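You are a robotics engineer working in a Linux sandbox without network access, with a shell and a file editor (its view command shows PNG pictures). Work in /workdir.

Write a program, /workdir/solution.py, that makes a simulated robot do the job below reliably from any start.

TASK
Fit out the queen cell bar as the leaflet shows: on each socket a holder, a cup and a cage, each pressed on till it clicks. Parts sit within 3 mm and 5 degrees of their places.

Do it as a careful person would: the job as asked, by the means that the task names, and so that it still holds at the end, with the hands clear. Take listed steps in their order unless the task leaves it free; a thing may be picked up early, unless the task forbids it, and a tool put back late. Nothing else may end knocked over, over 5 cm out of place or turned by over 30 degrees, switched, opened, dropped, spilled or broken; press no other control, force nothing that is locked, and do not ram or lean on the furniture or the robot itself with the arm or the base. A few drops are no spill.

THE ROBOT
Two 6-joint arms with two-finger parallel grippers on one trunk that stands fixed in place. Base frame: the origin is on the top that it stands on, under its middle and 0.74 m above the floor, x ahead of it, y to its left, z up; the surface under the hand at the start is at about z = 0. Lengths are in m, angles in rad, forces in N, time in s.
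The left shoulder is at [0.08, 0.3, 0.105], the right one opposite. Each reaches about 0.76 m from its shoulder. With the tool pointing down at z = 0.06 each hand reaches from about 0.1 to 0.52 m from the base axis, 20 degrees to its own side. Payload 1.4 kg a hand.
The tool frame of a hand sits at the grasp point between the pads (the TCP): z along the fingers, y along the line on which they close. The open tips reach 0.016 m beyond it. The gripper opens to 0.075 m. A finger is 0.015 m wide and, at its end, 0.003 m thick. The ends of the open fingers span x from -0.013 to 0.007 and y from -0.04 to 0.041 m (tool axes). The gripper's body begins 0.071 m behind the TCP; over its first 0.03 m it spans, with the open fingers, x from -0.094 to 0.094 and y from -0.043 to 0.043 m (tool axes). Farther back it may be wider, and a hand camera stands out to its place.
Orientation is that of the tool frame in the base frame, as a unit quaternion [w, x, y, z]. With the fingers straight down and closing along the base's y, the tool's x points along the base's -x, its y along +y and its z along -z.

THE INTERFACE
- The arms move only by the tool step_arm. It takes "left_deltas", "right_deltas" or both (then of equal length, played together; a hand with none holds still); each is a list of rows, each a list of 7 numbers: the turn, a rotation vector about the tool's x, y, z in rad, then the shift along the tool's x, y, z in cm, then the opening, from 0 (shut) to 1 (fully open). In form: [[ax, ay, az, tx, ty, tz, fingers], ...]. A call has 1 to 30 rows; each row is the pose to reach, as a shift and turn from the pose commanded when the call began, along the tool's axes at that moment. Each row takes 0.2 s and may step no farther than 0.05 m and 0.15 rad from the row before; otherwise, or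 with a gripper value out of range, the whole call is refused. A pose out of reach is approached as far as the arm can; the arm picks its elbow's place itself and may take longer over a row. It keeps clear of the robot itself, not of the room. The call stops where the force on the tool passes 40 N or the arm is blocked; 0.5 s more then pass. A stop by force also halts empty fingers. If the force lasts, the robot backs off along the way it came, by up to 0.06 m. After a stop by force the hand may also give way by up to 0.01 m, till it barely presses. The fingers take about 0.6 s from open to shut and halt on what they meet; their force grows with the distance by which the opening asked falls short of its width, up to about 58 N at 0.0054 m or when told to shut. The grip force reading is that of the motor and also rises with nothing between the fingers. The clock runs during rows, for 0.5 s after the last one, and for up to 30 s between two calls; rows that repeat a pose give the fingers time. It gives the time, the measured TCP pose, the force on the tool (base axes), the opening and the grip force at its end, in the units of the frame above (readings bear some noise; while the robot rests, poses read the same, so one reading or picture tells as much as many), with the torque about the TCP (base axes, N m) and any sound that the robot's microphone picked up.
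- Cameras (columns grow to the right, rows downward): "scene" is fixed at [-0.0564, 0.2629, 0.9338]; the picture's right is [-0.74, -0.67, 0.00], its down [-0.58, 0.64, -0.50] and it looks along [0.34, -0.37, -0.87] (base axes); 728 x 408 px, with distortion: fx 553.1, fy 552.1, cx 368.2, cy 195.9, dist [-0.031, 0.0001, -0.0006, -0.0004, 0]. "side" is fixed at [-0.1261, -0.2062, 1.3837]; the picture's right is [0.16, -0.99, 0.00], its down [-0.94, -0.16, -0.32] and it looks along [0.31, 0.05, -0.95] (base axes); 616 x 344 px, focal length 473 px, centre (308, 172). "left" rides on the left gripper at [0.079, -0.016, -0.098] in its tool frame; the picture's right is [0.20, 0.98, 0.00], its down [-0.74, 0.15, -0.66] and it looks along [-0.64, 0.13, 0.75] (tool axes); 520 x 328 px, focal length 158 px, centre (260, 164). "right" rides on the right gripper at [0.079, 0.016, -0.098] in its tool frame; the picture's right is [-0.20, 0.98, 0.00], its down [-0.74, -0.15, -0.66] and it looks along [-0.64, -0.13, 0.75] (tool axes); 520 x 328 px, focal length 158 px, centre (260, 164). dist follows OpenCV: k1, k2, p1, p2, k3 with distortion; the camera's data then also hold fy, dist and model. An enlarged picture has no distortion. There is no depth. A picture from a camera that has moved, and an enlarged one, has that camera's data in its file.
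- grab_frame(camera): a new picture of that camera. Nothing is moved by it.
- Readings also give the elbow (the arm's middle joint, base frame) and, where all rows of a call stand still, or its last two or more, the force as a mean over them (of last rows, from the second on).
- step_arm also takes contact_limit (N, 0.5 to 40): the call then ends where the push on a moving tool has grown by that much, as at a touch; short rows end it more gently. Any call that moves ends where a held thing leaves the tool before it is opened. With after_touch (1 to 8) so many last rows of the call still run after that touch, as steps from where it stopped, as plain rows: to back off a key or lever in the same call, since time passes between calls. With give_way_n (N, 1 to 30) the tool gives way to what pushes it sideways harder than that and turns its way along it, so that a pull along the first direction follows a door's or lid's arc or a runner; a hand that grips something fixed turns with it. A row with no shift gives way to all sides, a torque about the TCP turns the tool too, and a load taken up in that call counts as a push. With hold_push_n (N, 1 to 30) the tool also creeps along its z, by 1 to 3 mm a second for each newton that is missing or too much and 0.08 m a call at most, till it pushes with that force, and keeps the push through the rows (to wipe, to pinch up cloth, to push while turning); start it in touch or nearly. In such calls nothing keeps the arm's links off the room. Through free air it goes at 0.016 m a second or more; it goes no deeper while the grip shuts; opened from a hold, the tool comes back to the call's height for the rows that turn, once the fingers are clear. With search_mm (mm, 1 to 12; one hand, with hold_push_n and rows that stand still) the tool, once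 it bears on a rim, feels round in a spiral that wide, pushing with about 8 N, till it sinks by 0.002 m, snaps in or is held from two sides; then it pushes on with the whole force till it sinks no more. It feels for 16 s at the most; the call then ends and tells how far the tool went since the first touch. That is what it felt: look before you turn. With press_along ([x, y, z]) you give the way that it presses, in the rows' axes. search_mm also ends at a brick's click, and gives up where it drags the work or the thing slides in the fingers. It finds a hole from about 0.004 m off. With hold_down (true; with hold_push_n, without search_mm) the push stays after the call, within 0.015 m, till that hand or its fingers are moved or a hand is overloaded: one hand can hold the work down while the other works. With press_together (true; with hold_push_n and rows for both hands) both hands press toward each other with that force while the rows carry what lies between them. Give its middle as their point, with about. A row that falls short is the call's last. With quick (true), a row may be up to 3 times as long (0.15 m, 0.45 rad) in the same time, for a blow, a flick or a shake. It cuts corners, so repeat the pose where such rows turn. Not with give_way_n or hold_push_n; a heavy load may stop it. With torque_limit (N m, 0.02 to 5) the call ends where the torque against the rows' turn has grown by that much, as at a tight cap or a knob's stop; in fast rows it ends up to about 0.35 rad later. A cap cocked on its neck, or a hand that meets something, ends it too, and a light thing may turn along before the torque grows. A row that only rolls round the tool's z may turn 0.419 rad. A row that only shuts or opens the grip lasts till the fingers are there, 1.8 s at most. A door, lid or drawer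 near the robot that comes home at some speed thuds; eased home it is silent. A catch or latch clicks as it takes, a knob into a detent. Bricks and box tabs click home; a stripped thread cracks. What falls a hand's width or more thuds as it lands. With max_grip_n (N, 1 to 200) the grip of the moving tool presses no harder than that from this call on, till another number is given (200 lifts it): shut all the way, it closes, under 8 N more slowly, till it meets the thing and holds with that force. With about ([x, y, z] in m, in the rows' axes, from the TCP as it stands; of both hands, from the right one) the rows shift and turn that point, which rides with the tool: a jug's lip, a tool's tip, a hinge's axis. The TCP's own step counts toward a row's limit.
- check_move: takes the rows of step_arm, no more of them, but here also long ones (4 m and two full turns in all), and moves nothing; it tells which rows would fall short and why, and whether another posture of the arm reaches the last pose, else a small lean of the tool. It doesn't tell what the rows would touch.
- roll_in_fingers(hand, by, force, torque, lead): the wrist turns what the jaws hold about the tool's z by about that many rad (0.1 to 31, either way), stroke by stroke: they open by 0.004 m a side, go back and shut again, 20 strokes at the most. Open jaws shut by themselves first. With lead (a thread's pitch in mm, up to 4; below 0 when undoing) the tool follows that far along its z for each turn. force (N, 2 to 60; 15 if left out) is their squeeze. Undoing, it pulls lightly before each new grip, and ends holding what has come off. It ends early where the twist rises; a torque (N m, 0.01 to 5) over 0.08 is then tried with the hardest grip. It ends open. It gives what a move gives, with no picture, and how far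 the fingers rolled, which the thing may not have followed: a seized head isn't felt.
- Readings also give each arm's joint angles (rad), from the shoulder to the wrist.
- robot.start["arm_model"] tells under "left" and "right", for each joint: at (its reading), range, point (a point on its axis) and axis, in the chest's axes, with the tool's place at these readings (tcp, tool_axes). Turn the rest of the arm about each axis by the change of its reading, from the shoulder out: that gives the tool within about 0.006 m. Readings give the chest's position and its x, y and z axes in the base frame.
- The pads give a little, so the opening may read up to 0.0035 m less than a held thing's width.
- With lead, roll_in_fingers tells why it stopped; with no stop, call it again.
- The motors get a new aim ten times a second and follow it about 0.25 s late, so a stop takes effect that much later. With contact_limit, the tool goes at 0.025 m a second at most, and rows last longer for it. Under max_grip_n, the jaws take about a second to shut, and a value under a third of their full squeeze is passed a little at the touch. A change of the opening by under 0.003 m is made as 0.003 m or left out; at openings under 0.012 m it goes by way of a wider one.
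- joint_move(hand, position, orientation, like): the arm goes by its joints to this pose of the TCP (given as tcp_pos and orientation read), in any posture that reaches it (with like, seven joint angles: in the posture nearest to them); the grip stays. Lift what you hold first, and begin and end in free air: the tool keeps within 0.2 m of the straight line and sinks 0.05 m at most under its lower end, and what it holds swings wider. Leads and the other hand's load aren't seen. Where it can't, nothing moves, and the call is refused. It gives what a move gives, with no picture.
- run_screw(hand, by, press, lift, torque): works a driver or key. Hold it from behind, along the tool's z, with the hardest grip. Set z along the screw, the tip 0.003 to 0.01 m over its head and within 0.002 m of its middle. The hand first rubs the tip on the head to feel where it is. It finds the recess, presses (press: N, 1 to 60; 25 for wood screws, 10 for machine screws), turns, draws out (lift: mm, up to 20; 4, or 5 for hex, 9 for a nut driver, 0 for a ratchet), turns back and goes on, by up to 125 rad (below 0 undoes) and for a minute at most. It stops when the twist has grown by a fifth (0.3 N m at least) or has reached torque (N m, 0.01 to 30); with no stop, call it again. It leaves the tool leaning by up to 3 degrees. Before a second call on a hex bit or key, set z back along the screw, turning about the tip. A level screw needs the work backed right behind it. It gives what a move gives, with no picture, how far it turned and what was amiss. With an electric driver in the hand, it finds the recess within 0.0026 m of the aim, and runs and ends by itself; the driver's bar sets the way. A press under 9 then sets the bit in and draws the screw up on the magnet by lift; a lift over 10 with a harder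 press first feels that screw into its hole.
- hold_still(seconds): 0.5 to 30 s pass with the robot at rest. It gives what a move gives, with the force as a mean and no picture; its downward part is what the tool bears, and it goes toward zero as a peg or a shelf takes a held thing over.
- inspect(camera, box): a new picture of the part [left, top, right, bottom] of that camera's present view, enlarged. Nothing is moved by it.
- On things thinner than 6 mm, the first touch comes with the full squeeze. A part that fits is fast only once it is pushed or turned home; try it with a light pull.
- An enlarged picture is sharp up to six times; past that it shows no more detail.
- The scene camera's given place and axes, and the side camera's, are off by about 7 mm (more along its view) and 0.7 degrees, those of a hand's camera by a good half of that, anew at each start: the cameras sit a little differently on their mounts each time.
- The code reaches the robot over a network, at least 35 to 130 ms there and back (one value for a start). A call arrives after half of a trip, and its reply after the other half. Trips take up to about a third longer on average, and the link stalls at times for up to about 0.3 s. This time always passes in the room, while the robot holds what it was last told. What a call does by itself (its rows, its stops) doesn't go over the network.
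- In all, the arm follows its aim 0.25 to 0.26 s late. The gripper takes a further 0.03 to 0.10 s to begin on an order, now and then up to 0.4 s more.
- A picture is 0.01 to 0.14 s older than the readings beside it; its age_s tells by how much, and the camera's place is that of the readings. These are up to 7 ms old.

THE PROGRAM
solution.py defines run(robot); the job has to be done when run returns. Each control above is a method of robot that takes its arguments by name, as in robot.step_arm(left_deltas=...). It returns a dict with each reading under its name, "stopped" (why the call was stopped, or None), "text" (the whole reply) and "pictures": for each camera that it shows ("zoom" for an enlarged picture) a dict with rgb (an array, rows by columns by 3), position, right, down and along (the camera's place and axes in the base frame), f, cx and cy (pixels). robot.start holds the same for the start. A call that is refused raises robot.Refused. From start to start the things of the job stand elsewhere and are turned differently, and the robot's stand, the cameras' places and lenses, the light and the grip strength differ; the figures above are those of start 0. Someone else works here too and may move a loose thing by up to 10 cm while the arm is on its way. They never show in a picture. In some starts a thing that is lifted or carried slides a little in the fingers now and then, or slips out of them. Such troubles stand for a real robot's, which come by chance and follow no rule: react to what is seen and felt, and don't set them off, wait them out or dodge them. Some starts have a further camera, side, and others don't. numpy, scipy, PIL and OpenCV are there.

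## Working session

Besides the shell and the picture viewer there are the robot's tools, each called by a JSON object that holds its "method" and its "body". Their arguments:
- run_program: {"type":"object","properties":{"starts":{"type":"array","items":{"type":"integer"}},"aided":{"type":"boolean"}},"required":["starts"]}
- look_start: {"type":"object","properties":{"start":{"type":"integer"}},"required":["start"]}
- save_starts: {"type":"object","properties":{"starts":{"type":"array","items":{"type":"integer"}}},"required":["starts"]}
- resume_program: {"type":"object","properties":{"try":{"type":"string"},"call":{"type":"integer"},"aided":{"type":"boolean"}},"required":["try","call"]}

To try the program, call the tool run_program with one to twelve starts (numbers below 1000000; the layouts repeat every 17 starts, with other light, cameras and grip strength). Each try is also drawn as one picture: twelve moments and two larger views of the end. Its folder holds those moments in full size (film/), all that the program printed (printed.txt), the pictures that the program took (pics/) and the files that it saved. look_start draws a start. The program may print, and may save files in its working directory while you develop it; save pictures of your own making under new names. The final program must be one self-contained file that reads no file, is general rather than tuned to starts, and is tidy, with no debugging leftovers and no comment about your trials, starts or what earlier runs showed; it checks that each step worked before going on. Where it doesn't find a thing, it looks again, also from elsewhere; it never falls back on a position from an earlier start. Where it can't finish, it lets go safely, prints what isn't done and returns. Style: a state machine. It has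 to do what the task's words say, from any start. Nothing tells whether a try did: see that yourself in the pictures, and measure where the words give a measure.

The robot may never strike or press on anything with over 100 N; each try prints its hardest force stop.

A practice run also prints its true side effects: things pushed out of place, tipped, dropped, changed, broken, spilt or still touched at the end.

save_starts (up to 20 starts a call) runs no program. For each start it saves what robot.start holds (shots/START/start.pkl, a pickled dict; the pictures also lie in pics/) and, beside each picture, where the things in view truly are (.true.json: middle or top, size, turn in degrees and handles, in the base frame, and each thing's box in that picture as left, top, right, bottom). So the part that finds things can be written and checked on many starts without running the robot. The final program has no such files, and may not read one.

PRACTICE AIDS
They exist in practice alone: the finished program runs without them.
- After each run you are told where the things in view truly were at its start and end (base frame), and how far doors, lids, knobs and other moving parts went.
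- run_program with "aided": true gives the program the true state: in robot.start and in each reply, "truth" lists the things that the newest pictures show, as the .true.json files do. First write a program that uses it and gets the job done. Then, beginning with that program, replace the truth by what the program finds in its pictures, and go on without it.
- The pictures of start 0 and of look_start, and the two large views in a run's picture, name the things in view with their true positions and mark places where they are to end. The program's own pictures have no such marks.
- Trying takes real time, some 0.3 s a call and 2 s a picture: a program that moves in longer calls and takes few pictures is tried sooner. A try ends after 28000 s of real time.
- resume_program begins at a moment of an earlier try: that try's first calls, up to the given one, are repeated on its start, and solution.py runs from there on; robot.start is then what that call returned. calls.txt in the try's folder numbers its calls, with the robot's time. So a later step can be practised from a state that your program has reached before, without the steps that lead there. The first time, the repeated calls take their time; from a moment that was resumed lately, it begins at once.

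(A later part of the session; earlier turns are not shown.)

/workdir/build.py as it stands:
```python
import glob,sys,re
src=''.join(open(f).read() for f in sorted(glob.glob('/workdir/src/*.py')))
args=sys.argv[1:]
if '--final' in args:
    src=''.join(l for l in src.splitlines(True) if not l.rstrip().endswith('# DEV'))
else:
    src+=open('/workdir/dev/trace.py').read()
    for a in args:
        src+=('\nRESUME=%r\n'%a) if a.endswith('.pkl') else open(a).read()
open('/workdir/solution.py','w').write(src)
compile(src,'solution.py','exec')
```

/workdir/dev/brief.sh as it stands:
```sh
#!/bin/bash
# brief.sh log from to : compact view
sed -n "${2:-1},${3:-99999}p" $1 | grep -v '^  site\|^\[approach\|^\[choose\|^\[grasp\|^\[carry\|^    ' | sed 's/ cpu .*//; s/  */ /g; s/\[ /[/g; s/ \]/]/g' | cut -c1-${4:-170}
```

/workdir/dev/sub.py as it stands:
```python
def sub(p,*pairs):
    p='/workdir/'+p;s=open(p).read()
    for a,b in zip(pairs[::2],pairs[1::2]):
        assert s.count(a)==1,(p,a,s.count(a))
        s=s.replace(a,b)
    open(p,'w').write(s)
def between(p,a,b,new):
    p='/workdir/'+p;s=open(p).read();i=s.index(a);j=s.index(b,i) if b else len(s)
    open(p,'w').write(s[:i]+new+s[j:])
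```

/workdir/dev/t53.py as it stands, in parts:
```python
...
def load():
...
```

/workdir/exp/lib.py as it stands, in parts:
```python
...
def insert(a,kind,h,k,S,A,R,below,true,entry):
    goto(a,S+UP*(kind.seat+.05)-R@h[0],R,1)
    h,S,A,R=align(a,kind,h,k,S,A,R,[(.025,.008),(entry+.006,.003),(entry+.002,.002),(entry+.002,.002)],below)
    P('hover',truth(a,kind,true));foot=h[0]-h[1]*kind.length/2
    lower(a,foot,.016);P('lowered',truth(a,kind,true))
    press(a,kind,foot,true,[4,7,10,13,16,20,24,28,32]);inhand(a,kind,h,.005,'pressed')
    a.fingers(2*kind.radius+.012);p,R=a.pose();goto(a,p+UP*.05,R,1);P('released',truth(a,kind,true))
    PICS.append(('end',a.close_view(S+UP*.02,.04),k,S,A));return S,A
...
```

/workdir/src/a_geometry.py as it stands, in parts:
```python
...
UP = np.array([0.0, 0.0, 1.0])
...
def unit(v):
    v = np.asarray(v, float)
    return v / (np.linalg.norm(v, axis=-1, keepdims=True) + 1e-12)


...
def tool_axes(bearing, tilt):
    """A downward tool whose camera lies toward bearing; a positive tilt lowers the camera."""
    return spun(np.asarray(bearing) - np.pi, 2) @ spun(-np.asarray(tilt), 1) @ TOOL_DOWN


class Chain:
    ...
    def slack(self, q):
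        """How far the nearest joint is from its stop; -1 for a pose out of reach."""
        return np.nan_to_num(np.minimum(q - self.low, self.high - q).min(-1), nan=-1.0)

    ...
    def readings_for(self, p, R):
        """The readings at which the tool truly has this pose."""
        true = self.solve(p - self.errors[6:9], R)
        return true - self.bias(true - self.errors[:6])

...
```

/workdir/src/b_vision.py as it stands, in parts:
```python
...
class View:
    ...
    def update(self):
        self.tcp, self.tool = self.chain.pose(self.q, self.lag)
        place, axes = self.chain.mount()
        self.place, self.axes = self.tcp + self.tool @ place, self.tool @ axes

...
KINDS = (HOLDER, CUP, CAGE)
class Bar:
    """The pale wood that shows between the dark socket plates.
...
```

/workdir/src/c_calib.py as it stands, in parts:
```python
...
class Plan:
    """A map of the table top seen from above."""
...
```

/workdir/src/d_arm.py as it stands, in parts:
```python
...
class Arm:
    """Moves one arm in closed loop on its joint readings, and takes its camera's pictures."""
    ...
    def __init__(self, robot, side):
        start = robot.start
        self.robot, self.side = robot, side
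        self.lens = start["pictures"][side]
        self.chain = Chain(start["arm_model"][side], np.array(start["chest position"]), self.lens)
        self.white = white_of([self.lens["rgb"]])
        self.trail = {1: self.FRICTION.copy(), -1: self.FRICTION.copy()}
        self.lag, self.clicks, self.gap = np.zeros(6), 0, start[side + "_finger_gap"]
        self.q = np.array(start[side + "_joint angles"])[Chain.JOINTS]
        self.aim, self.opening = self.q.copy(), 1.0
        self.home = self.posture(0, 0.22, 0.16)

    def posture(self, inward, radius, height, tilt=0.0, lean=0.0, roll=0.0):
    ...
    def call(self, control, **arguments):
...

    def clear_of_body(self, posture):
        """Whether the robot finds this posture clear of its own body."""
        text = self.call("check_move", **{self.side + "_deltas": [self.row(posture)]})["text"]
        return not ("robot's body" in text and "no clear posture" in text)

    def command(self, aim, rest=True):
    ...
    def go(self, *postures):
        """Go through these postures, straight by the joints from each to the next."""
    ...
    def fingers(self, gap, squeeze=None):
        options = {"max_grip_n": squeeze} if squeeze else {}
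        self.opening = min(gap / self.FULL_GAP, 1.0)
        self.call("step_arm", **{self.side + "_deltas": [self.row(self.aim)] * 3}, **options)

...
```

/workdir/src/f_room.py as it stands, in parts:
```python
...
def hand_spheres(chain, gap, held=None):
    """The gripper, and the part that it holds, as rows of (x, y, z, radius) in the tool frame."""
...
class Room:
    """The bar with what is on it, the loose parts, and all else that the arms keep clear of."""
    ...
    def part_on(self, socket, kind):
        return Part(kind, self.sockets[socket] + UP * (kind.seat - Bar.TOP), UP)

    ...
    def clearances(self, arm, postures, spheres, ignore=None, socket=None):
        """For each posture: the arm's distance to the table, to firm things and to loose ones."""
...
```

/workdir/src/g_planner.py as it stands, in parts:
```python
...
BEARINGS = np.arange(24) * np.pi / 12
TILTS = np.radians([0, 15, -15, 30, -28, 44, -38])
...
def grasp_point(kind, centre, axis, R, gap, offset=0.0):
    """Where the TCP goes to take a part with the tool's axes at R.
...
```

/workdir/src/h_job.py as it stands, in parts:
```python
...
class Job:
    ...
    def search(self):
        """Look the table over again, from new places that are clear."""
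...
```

View /workdir/v/a.png

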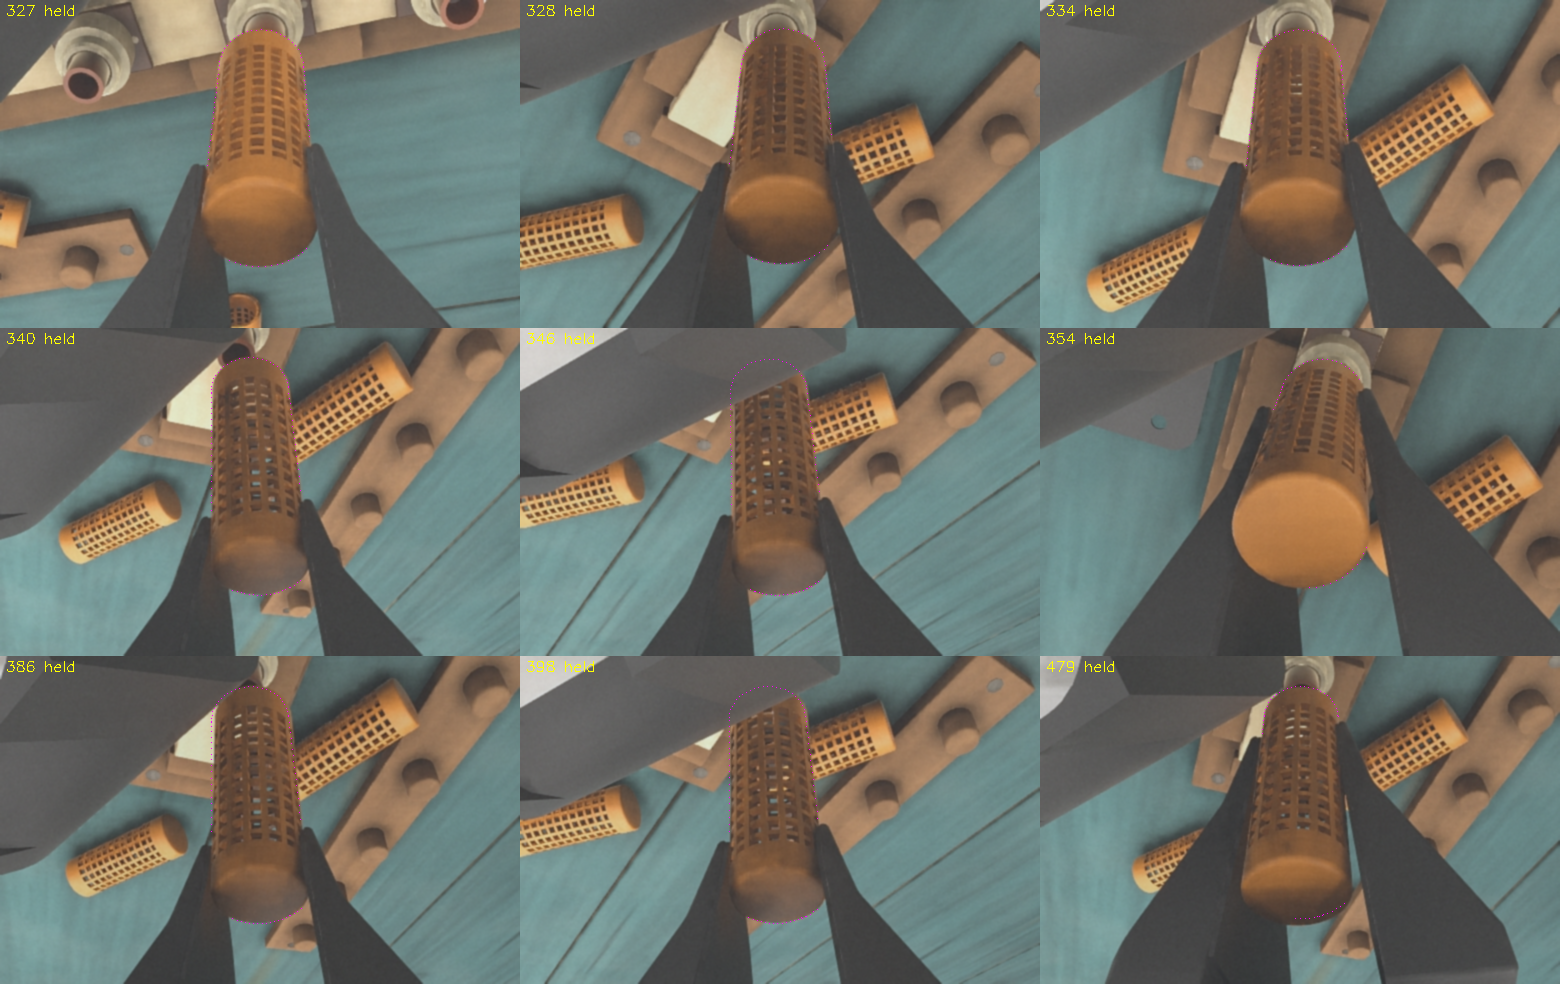

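```bash
cd /workdir/dev && bash brief.sh ../runs/024_start3/log.txt 1160 1650 150 | grep -v "follow\|seen #\|touch\|held #\| grip\|^\[align\|^\[press\|^\[set_down\|^\[withdraw\|lifted" | cut -c1-130 | awk '/>align/{a=$0;next} {if(a){print a;a=""};print}' | tail -130
```

```text
 push 10 [0.21 -0.34 0.62] [0.5, 1.0, 10.9] 0
 push 15 [0.16 -0.45 0.12] [1.2, 0.8, 16.6] 0
 push 20 [-0.52 -0.87 -0.34] [1.0, 1.5, 21.3] 0
 push 25 [-1.03 -3.41 -2.83] [1.5, 0.7, 24.9] 0
 >no click by readings [-1.03 -3.41 -2.83] cage miss [0.5 -1.48 0.2] centre [0.64 -1.2 0.2] tilt 0.8 cam [-1. 0.01] TRUE [-1. 0. 0
 PLAN cage [0.81 0.12 31.41] [-0. -0.01 -1.] r p[136. -174. 102.] b180 t0 l0 g35 c1.8 s1
 >align cage miss [-0.02 -0.58 8.22] centre [-0.05 -0.88 8.22] tilt 0.6 cam [-1. 0.] TRUE [-1. 0. 8.2] tilt 1
 push 10 [0.28 -0.54 -0.63] [1.2, 1.3, 11.3] 0
 push 15 [-0.36 -0.87 -1.08] [0.8, 0.8, 16.7] 0
 push 20 [-0.75 -1.27 -1.58] [1.3, 0.2, 22.2] 0
 push 25 [-1.85 -3.24 -3.55] [2.7, -0.1, 24.7] 0
 >no click by readings [-1.85 -3.24 -3.55] cage miss [0.51 -2.01 -0.73] centre [0.65 -1.92 -0.73] tilt 0.7 cam [-1. 0.] TRUE [-1. 
 PLAN cage [0.77 0.04 31.45] [-0. -0.01 -1.] r p[136. -230. 102.] b180 t0 l0 g35 c2.6 s2
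 >align cage miss [0.39 -0.38 8.51] centre [0.48 -0.52 8.51] tilt 0.5 cam [-1. 0.] TRUE [-1. 0. 9.2] tilt 1
 push 10 [-0.12 -1.07 -0.72] [1.0, -1.0, 11.7] 0
 push 15 [-0.26 -1.8 -1.49] [1.3, -0.6, 17.4] 0
 push 20 [-0.3 -2.04 -1.64] [1.9, 0.2, 22.4] 0
 push 25 [-1.59 -3.24 -2.96] [1.0, 0.5, 25.6] 0
 >no click by readings [-1.59 -3.24 -2.96] cage miss [0.28 -0.01 -0.29] centre [0.39 0.09 -0.29] tilt 0.6 cam [-1. 0.] TRUE [-1. 0
 PLAN cage [0.76 0.04 31.44] [-0. -0. -1.] r p[135. -342. 102.] b105 t0 l0 g35 c12.7 s4
REFUSED joint_move it found no way there; nothing moved
[recover] call 3869 t 3228
 PLAN cage [0.76 0.04 31.44] [-0. -0. -1.] r p[136. -118. 102.] b180 t0 l0 g35 c13.8 s0
 >align cage miss [0.48 -0.22 7.5] centre [0.53 -0.39 7.5] tilt 1.0 cam [-1. -0.01] TRUE [0. 0. 7.2] tilt 1
 push 10 [0.53 -1.76 -0.36] [-0.9, 0.8, 10.1] 0
 push 15 [0.53 -1.76 -0.36] [-0.2, 1.2, 17.2] 0
 push 20 [0.34 -2.08 -0.76] [0.8, 1.9, 21.8] 0
 push 25 [-0.95 -4.09 -3.19] [1.4, 0.7, 23.8] 0
 push 30 [-1.29 -4.67 -4.75] [0.7, 1.0, 32.6] 0
 >no click by readings [-1.29 -4.67 -4.75] cage miss [0.16 -3.87 0.58] centre [0.42 -3.41 0.57] tilt 1.1 cam [-1. -0.01] TRUE [-1.
 PLAN cage [0.86 0.07 31.38] [-0. -0. -1.] r p[135. -342. 102.] b90 t0 l0 g35 c13.6 s4
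 barred
 PLAN cage [0.86 0.07 31.38] [-0. -0. -1.] r p[136. -174. 102.] b180 t0 l0 g35 c13.9 s1
 >align cage miss [0.22 -0.11 8.61] centre [0.35 -0.28 8.6] tilt 0.7 cam [-1. 0.] TRUE [-1. 0. 9.2] tilt 1
 push 10 [-0.01 -1.29 -0.82] [-1.9, -0.9, 12.6] 0
 push 15 [-0.34 -1.1 -0.85] [0.2, -0.1, 17.6] 0
 push 20 [-0.49 -1.71 -1.98] [0.8, 1.1, 22.3] 0
 push 25 [-1.74 -3.59 -3.86] [-1.1, 0.6, 25.7] 0
 push 30 [-1.32 -3.35 -3.87] [0.4, 1.7, 32.1] 0
 >no click by readings [-1.32 -3.35 -3.87] cage miss [0.63 -2.13 -0.96] centre [0.89 -1.9 -0.96] tilt 0.3 cam [-1. 0.] TRUE [-1. 0
 PLAN cage [0.94 0.05 31.28] [-0.01 -0. -1.] r p[136. -342. 102.] b195 t0 l0 g35 c14.1 s4
REFUSED joint_move it found no way there; nothing moved
[recover] call 3994 t 3326
 PLAN cage [0.94 0.05 31.28] [-0.01 -0. -1.] r p[136. -230. 102.] b180 t0 l0 g35 c15.0 s2
 >align cage miss [-0.53 0.19 7.44] centre [-0.34 0.26 7.44] tilt 0.4 cam [-1. -0.] TRUE [-2. 1. 7.2] tilt 0
 push 10 [-0.52 -0.54 -0.6] [0.4, 0.1, 11.6] 0
 push 15 [-0.3 -0.72 -0.89] [1.1, -0.5, 16.3] 0
 push 20 [-0.45 -1.57 -1.46] [0.5, 2.9, 21.0] 0
 push 25 [-1.53 -2.1 -2.85] [1.3, 0.1, 25.5] 0
 push 30 [-2.37 -2.45 -3.48] [-0.7, -1.1, 30.1] 0
 >no click by readings [-2.37 -2.45 -3.48] cage miss [-2.16 -2.33 -3.47] centre [-1.9 -1.98 -3.47] tilt 0.5 cam [-1. 0.] TRUE [-1.
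 PLAN cage [0.91 0.14 31.04] [-0.01 -0. -1.] r p[222. -143. 64.] b270 t0 l0 g35 c15.7 sNone
 PLAN cage [221.85 -144.71 33.] [0. 0. 1.] r p[222. -144. 29.] b270 t-0 l0 g35 c1.1 sNone
 PLAN cage [1.74 0. -4.03] [-0. -0. -1.] r p[136. -343. 67.] b120 t0 l0 g35 c11.8 s4
REFUSED joint_move it found no way there; nothing moved
[recover] call 4121 t 3434
 PLAN cage [1.74 0. -4.03] [-0. -0. -1.] r p[136. -343. 67.] b120 t0 l0 g35 c14.8 s4
 PLAN cage [1.74 0. -4.03] [-0. -0. -1.] r p[222. -142. 29.] b270 t0 l0 g35 c15.7 sNone
 PLAN cage [220.79 -142.48 33.] [0. 0. 1.] r p[221. -147. 30.] b90 t-28 l0 g35 c2.0 sNone
 PLAN cage [5.64 -0. -0.73] [0.48 0. -0.88] r p[135. -346. 67.] b90 t-28 l0 g35 c11.0 s4
REFUSED joint_move it found no way there; nothing moved
[recover] call 4199 t 3506
 PLAN cage [5.64 -0. -0.73] [0.48 0. -0.88] r p[137. -346. 67.] b120 t-28 l0 g35 c12.6 s4
 >align cage miss [-0.49 0.21 7.96] centre [-0.61 0.36 7.96] tilt 1.3 cam [-0.44 0.77] TRUE [-1. 1. 9.2] tilt 1
 push 10 [1.79 -2.29 -1.49] [0.3, -0.3, 9.7] 0
 * joint_move heard: snap None 
 push 15 [2.63 -3.15 -3.31] [0.8, -0.3, 17.9] 1
[release] call 4245 t 3542
 seated #496 sup 0.90 n 114 [135.64 -342.44 71.73] tool [-8.86 -0.31 30.32] gamma 27.1 side 0.7 gap 34.6 TRUE-est [-0.54 0.45 -0.7
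 >seated share 1.00 cage miss [0.59 -0.07 -0.18] cam [-0.44 0.77] TRUE [0. 0. 0.2] tilt 0
 PLAN cage [318.53 -281.37 10.09] [0.98 -0.21 0.] r p[311. -280. 20.] b168 t-0 l0 g35 c0.3 sNone
 PLAN cage [-7.56 -0. 9.5] [-1. 0. -0.] r p[222. -180. 21.] b270 t-0 l0 g35 c8.2 sNone
 PLAN cage [223.29 -170.82 11.45] [-0. 1. 0.] l p[223. -156. 21.] b90 t44 l0 g35 c1.8 sNone
 PLAN cage [-3.1 0. 17.26] [0.72 -0. -0.7] l p[229. -137. 47.] b225 t-46 l0 g35 c4.2 sNone
 PLAN cage [220.37 -145.39 33.] [0. 0. 1.] r p[220. -145. 64.] b270 t-0 l0 g35 c0.7 sNone
 PLAN cage [1.08 0. 32.04] [0. -0. -1.] r p[137. -118. 103.] b180 t-0 l0 g35 c1.0 s0
 >align cage miss [0.29 0.12 8.45] centre [0.23 0.02 8.45] tilt 0.9 cam [-1. -0.] TRUE [0. 0. 8.2] tilt 1
 push 10 [-0.27 -1.1 0.79] [0.3, 0.7, 11.2] 0
 push 15 [-0.15 -0.52 0.74] [0.9, 0.2, 17.4] 0
 * joint_move heard: snap None 
 push 20 [-0.21 -1.92 -0.5] [0.2, 1.2, 23.1] 1
[release] call 4444 t 3714
 seated #519 sup 1.00 n 114 [135.15 -117.16 71.91] tool [0.37 0.67 66.08] gamma -0.7 side -0.2 gap 35.0 TRUE-est [-0.05 -0.84 -0.9
 >seated share 1.00 cage miss [0.38 0.19 0.91] cam [-1. -0.] TRUE [0. 0. 0.2] tilt 0
 PLAN cage [239.42 -62.9 10.78] [1. -0.01 -0.06] r p[232. -63. 21.] b179 t-0 l0 g35 c0.2 sNone
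 PLAN cage [238.82 -61.36 11.96] [-1. 0.01 -0.02] l p[224. -58. 23.] b179 t41 l-18 g35 c3.7 sNone
 PLAN cage [-2.69 -0. 19.4] [0.73 -0. -0.68] l p[231. -135. 48.] b225 t-47 l0 g35 c4.5 sNone
 PLAN cage [222.81 -144.1 33.] [0. 0. 1.] r p[223. -144. 64.] b270 t-0 l0 g35 c0.7 sNone
 PLAN cage [1.06 -0. 32.39] [-0.01 -0. -1.] r p[136. -174. 103.] b180 t0 l0 g35 c1.4 s1
 >align cage miss [-0.25 -0.21 8.1] centre [-0.22 -0.02 8.1] tilt 0.6 cam [-1. 0.01] TRUE [-1. 0. 8.2] tilt 1
 push 10 [-0.88 -0.38 0.44] [0.4, -0.6, 11.6] 0
 push 15 [-0.93 -1.13 -0.07] [0.6, 1.5, 16.6] 0
 * joint_move heard: snap None 
 push 20 [-0.67 -1.57 -1.49] [1.1, 0.3, 21.8] 1
[release] call 4606 t 3853
 seated #538 sup 0.99 n 114 [135.12 -173.37 71.81] tool [0.44 0.74 66.64] gamma -0.9 side -0.7 gap 34.6 TRUE-est [-0.02 -0.63 -0.8
 >seated share 1.00 cage miss [0.65 0.11 0.3] cam [-1. 0.01] TRUE [0. 0. 0.2] tilt 0
 PLAN cage [113.31 -484.97 9.53] [0.66 0.75 -0.] r p[120. -478. 20.] b48 t15 l0 g35 c0.7 sNone
 PLAN cage [-6.77 0. 12.98] [0.97 0. -0.25] r p[222. -154. 23.] b270 t14 l0 g35 c9.4 sNone
 PLAN cage [223.71 -143.58 11.45] [-0. -1. 0.] r p[224. -159. 21.] b270 t44 l0 g35 c0.8 sNone
 PLAN cage [-4.01 -0. 17.06] [0.72 -0. -0.69] r p[224. -181. 48.] b105 t-46 l0 g35 c5.4 sNone
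 PLAN cage [221.51 -170.29 33.] [0. 0. 1.] r p[222. -170. 64.] b270 t-0 l0 g35 c0.0 sNone
 PLAN cage [1.26 -0. 31.82] [-0. -0. -1.] r p[136. -230. 103.] b180 t0 l0 g35 c2.1 s2
 >align cage miss [0.22 0.32 8.03] centre [0.1 0.21 8.03] tilt 0.8 cam [-1. 0.01] TRUE [-1. 0. 8.2] tilt 1
 push 10 [-0.27 -0.37 -0.65] [0.8, -0.3, 10.9] 0
 push 15 [-0.48 -1.06 -1.13] [1.2, 0.7, 15.8] 0
 push 20 [-0.33 -0.96 -1.3] [1.8, 1.7, 20.4] 0
 push 25 [-1.27 -1.92 -2.29] [0.1, -0.6, 25.1] 0
 >no click by readings [-1.27 -1.92 -2.29] cage miss [0.12 0.18 -0.26] centre [-0.13 0.14 -0.26] tilt 1.1 cam [-1. 0.] TRUE [-2. 0
 PLAN cage [1.19 -0.02 31.84] [-0.01 -0. -1.] r p[136. -230. 103.] b180 t0 l0 g35 c15.6 s2
 >align cage miss [0.37 -0.3 8.56] centre [0.28 -0.44 8.56] tilt 0.9 cam [-1. 0.] TRUE [-1. 0. 9.2] tilt 1
 push 10 [0.33 -1.37 -1.05] [0.0, 0.4, 11.5] 0
 push 15 [-0.07 -1. -1.12] [1.6, 0.1, 17.1] 0
 push 20 [-0.22 -1.83 -1.6] [2.2, 1.2, 21.3] 0
 push 25 [-0.89 -2.06 -2.67] [0.6, -1.3, 24.4] 0
 push 30 [-1.93 -3.01 -3.79] [0.7, -0.8, 30.4] 0
 >no click by readings [-1.93 -3.01 -3.79] cage miss [0.3 0.01 -0.38] centre [0.26 0.14 -0.38] tilt 0.9 cam [-1. -0.] TRUE [-2. 0.
 PLAN cage [1.22 -0.02 31.83] [-0.01 -0. -1.] r p[222. -227. 65.] b270 t1 l0 g35 c23.6 sNone
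 PLAN cage [221.97 -228.62 33.] [0. 0. 1.] r p[223. -233. 30.] b105 t-28 l0 g35 c2.1 sNone
 PLAN cage [5.04 0. -0.8] [0.47 0. -0.88] r p[139. -287. 68.] b165 t-28 l0 g35 c19.0 s3
 barred
 PLAN cage [5.04 0. -0.8] [0.47 0. -0.88] r p[224. -204. 30.] b120 t-28 l0 g35 c25.5 sNone
 PLAN cage [223.53 -199.33 33.] [0. 0. 1.] r p[228. -204. 29.] b135 t-38 l0 g35 c2.4 sNone
 UNSEEN #581 [223.53 -199.33 33.] moved [0. 0. 0.] turned 0 ev 1.50 was 1.50 face [50.52 -0.89] TRUE-est [-88.43 25.33 38.] tilt 0
[search] call 4976 t 4169
bar [135.3 -229.67 24.53] offset [-0.1 -0. 0.] true [135. -230. 24.] Counter({'cage': 3})
 PLAN cage [149.17 -170.12 34.72] [-0.01 0.05 1.] r p[149. -170. 66.] b0 t-0 l0 g35 c3.4 sNone
 UNSEEN #582 [149.17 -170.12 34.72] moved [0. 0. 0.] turned 0 ev 1.00 was 1.00 face [15.9 -0.27] TRUE-est [-14.07 -3.88 36.28] til
[finish] call 5094 t 4237
END [3 3 2 2 3] {'survey': 1, 'choose': 1001, 'approach': 60, 'grasp': 51, 'carry': 121, 'align': 41, 'press': 26, 'release': 13, 
```

```bash
cd /workdir && cp -r src src_bak4 && python3 - <<'E'
import sys; sys.path.insert(0,'dev')
from sub import sub,between
sub('src/d_arm.py','''    def clear_of_body(self, posture):
        """Whether the robot finds this posture clear of its own body."""
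        text = self.call("check_move", **{self.side + "_deltas": [self.row(posture)]})["text"]
        return not ("robot's body" in text and "no clear posture" in text)
''','''    def clear_of_body(self, p, R, gap, leeway=0.0):
        """Whether the robot finds that the tool can come to a pose from outside, and leeway farther in."""
        outward = unit((p - self.chain.base) * [1, 1, 0])
        key = (*np.rint(np.r_[p, gap, leeway] * 1000), *np.rint(R.ravel() * 50))
        if np.linalg.norm(p - self.chain.base) > 0.25:
            return True
        if key not in self.verdicts:
            posture = self.chain.readings_for(p - outward * leeway, R)
            way = np.linspace(self.aim, np.r_[posture[0], self.home[1:4], posture[4:]], 4)[1:]
            rows = [self.row(q)[:6] + [gap / self.FULL_GAP] for q in (*way, (way[-1] + posture) / 2, posture)]
            self.verdicts[key] = self.call("check_move", **{self.side + "_deltas": rows})["text"]
        return self.verdicts[key]
''','''        self.home = self.posture(0, 0.22, 0.16)
''','''        self.home, self.verdicts = self.posture(0, 0.22, 0.16), {}
''')
E
cat > exp/e62.py <<'E'
def run(robot):
    arm=Arm(robot,'right');arm.go(arm.home);arm.fingers(.035)
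    d=pickle.load(open('/workdir/runs/024_start3/ck/'+sorted(os.listdir('/workdir/runs/024_start3/ck'))[0],'rb'))[1]
    arm.chain.__dict__.update(d['arms'][0]['chain'])
    room=Room([arm,Arm(robot,'left')]);room.sockets=np.array([[.135,-.23-x,.024] for x in Bar.SOCKETS]);room.tall=np.ones((2,2,2));room.low=np.ones(Plan.SHAPE)
    out=[]
    for kind in KINDS:
      gap=2*kind.radius+.012
      room.filled[:]=KINDS.index(kind)
      for drop in kind.drops:
        for socket in (3,4):
          for t in TILTS:
            R=tool_axes(BEARINGS,t);c=room.part_on(socket,kind).centre;p=grasp_point(kind,c,UP,R,gap,drop)
            q=arm.chain.readings_for(p,R);ok=arm.chain.slack(q)>.02
            cl=np.full((3,24),-1.);cl[:,ok]=room.clearances(arm,q[ok],hand_spheres(arm.chain,gap),None,socket)
            for k in np.flatnonzero((cl[1]>-.003)&(cl[2]>-.008)):
                if socket==4 and k%2: continue
                row=[arm.clear_of_body(p[k]+UP*h,R[k],g,l) for h,g,l in ((0,gap,0),(0,gap,.004),(.03,gap,0),(0,0.,0))]
                out.append((kind.name,drop,socket,np.degrees(t),k*15,cl[1,k],row))
    pickle.dump(out,open('self.pkl','wb'));print(len(out))
E
python3 build.py exp/e62.py
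```

```text
(no output)
```

{"method": "run_program", "body": {"starts": [3], "aided": true}}

```text
start 3: the program ran to its end; ended at 36 s after 463 calls; force stops 0; side effects: none; picture: runs/025_start3/film.png
truly, at the start (base frame, m): cup holder middle [0.245, -0.131, 0.008], turned -51.0 degrees; queen cell cup middle [0.267, 0.168, 0.006], turned -71.0 degrees; cell cage middle [0.32, -0.283, 0.012], turned 78.0 degrees; cup holder middle [0.098, 0.095, 0.008], turned 142.0 degrees; queen cell cup middle [0.324, 0.047, 0.006], turned -163.0 degrees; cell cage middle [0.239, -0.062, 0.012], turned -91.0 degrees; cup holder middle [0.345, 0.005, 0.008], turned 62.0 degrees; queen cell cup middle [0.283, 0.001, 0.006], turned 133.0 degrees; cell cage middle [0.195, -0.383, 0.011], turned -32.0 degrees; cup holder middle [0.221, 0.136, 0.008], turned 175.0 degrees; queen cell cup middle [0.334, -0.364, 0.006], turned -117.0 degrees; cell cage middle [0.119, -0.488, 0.012], turned 138.0 degrees; cup holder middle [0.271, -0.177, 0.008], turned -172.0 degrees; queen cell cup middle [0.323, 0.169, 0.006], turned -37.0 degrees; cell cage middle [0.12, -0.586, 0.012], turned 168.0 degrees; enamel mug middle [0.56, 0.27, 0.04], turned -60.0 degrees
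truly, at the end (base frame, m): cup holder middle [0.245, -0.131, 0.008], turned -51.0 degrees; queen cell cup middle [0.267, 0.168, 0.006], turned -71.0 degrees; cell cage middle [0.32, -0.283, 0.012], turned 78.0 degrees; cup holder middle [0.098, 0.095, 0.008], turned 142.0 degrees; queen cell cup middle [0.324, 0.047, 0.006], turned -163.0 degrees; cell cage middle [0.239, -0.062, 0.012], turned -91.0 degrees; cup holder middle [0.345, 0.005, 0.008], turned 62.0 degrees; queen cell cup middle [0.283, 0.001, 0.006], turned 133.0 degrees; cell cage middle [0.195, -0.383, 0.011], turned -32.0 degrees; cup holder middle [0.221, 0.136, 0.008], turned 175.0 degrees; queen cell cup middle [0.334, -0.364, 0.006], turned -117.0 degrees; cell cage middle [0.119, -0.488, 0.012], turned 138.0 degrees; cup holder middle [0.271, -0.177, 0.008], turned -172.0 degrees; queen cell cup middle [0.323, 0.169, 0.006], turned -37.0 degrees; cell cage middle [0.12, -0.586, 0.012], turned 168.0 degrees; enamel mug middle [0.56, 0.27, 0.04], turned -60.0 degrees
115
```

```bash
cd /workdir/dev && python3 - <<'E'
import pickle,re
from collections import Counter
out=pickle.load(open('/workdir/runs/025_start3/self.pkl','rb'))
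T=Counter();ex={}
def code(t):
    k=re.sub(r'[-\d.]+ (m|rad)','#',t);k=re.sub(r'\[.*\]','[]',k);T[k]+=1
    if 'every row' in t: return '+'
    m=re.search(r'short by ([\d.]+) m',t)
    return '%s%d'%('a' if 'another' in t else 'n' if 'no clear' in t else '?',float(m.group(1))*1e3)
last=None
for k,drop,s,t,b,c,row in out:
    if (k,drop,s,t)!=last: print('\n%s %d s%d t%d:'%(k,drop*1e3,s,round(t)),end=' ');last=(k,drop,s,t)
    print('b%d(%d)%s'%(b,c*1e3,','.join(code(x) for x in row)),end='  ')
print()
for k,n in T.most_common(): print(n,k)
E
```

```text
holder 0 s3 t-15: b150(3)n6,n11,n11,n6  b165(0)n17,n19,+,n17  
holder 0 s3 t-28: b120(-1)n24,n27,n23,n24  b135(7)n4,n10,n13,n4  b150(14)+,+,n4,+  b165(4)n8,n10,+,n8  
holder 0 s3 t-38: b120(0)n11,n16,n19,n11  b135(3)+,+,n9,+  b150(12)+,+,+,+  b165(8)+,+,+,+  b180(1)n7,n12,+,n7  
holder 0 s4 t-15: b90(5)n12,n16,n8,n12  b120(5)+,n6,+,+  b210(0)n20,n26,n10,n20  
holder 0 s4 t-28: b90(16)n13,n21,+,n13  b120(11)+,+,+,+  b210(2)n25,n29,+,n25  
holder 0 s4 t-38: b60(3)n53,n62,n15,n53  b90(21)n16,n25,+,n16  b120(15)+,+,+,+  b150(1)n5,n12,+,n5  b210(0)n19,n24,n4,n19  
cup 0 s3 t-15: b150(2)n10,n15,n12,n10  b165(6)+,n3,n5,+  
cup 0 s3 t-28: b120(-1)n23,n28,n22,n23  b135(5)n11,n15,n17,n11  b150(10)+,n4,n11,+  b165(7)+,+,n5,+  b180(-1)n16,n21,+,n16  
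cup 0 s3 t-38: b120(5)n18,n21,n21,n18  b135(11)+,n7,n15,+  b150(15)+,+,n12,+  b165(10)+,+,n7,+  b180(3)+,n8,+,+  b195(-2)n17,n21,n6,n17  
cup 0 s4 t0: b120(1)+,+,+,+  
cup 0 s4 t-15: b90(7)n10,n15,n6,n10  b120(11)+,+,+,+  b210(4)n13,n17,n5,n13  
cup 0 s4 t-28: b60(-1)n29,n38,n13,n29  b90(15)n4,n12,n5,n4  b120(13)+,+,+,+  b210(5)n6,n11,+,n6  
cup 0 s4 t-38: b60(4)n39,n50,n12,n39  b90(21)n9,n17,n3,n9  b120(16)+,+,+,+  b150(3)+,n9,+,+  b180(-2)n8,n13,+,n8  b210(1)n11,n17,+,n11  b240(-2)n24,n27,n18,n24  
cage 0 s3 t0: b165(-2)n8,n12,n3,n8  b180(3)n5,n8,+,n5  
cage 0 s3 t15: b180(1)n4,n8,+,n4  
cage 0 s3 t-15: b165(-2)n8,n12,n35,n8  b180(3)+,n6,n33,+  
cage 0 s3 t30: b180(-2)n6,n12,+,n6  
cage 0 s3 t-28: b180(1)n4,n8,n71,n4  b195(1)n10,n14,n71,n10  b210(-2)n11,n15,n74,n11  
cage 0 s4 t0: b60(0)n8,n14,n20,n8  b90(0)n7,n11,+,n7  b120(8)+,+,+,+  b180(3)+,n4,+,+  b210(0)n6,n10,+,n6  b240(0)n6,n10,n28,n6  
cage 0 s4 t15: b90(-2)n9,n12,+,n9  b120(5)+,+,+,+  b180(3)+,n6,+,+  
cage 0 s4 t-15: b60(3)n8,n13,n63,n8  b90(3)n6,n10,n37,n6  b120(8)+,+,n22,+  b150(0)n8,n10,n11,n8  b180(2)+,n5,n13,+  b210(3)n4,n9,n29,n4  b240(2)n7,n12,n61,n7  
cage 0 s4 t30: b120(0)+,n4,+,+  
cage 0 s4 t-28: b60(3)n9,n15,n11,n9  b90(4)n6,n12,n77,n6  b120(7)+,+,n67,+  b150(5)+,+,n66,+  b180(3)+,n4,n63,+  b210(5)+,n8,n69,+  b240(2)n14,n18,n90,n14  
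cage 0 s4 t-38: b60(3)n8,n13,n19,n8  b90(5)n7,n12,n18,n7  b210(6)+,n8,n10,+  b240(1)n17,n20,n10,n17  
cage 35 s3 t0: b165(-2)n12,n16,n9,n12  
cage 35 s3 t-15: b150(0)n10,n15,n13,n10  b165(6)+,n4,n7,+  
cage 35 s3 t-28: b135(0)n12,n17,n18,n12  b150(6)+,n6,n13,+  b165(8)+,+,n8,+  b180(0)n14,n19,+,n14  b255(-2)n20,n27,n18,n20  
cage 35 s3 t-38: b120(0)n18,n23,n22,n18  b135(5)n6,n11,n17,n6  b150(11)+,+,n14,+  b165(10)+,+,n9,+  b180(3)+,n6,n3,+  b195(-2)n15,n19,n4,n15  
cage 35 s4 t0: b120(5)+,+,+,+  
cage 35 s4 t-15: b90(3)n10,n13,n6,n10  b120(12)+,+,+,+  b210(1)n12,n16,n4,n12  
cage 35 s4 t-28: b90(10)+,n7,n5,+  b120(14)+,+,+,+  b150(-2)n14,n18,+,n14  b210(6)+,n8,+,+  
cage 35 s4 t-38: b60(0)n28,n39,n11,n28  b90(15)n6,n14,n4,n6  b120(17)+,+,+,+  b150(3)+,n7,+,+  b180(-1)n6,n11,+,n6  b210(2)n7,n15,+,n7  
168 right hand would fall short: row 5 (row 5: the arm would meet the robot's body; short by # and #; no clear posture reaches the last pose from here; it does with the tool turned by [] rad about the base axes)
158 every row is in reach
109 right hand would fall short: row 5 (row 5: the arm would meet the robot's body; short by # and #; no clear posture reaches the last pose from here)
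16 right hand would fall short: row 5 (row 5: joint 4 at its end (1 is at the shoulder); short by # and #; no clear posture reaches the last pose from here; it does with the tool turned by [] rad about the base axes)
5 right hand would fall short: row 4, 5 (row 4: joint 4 at its end (1 is at the shoulder); short by # and #; no clear posture reaches the last pose from here)
4 right hand would fall short: row 5 (row 5: joint 4 at its end (1 is at the shoulder); short by # and #; no clear posture reaches the last pose from here)
```

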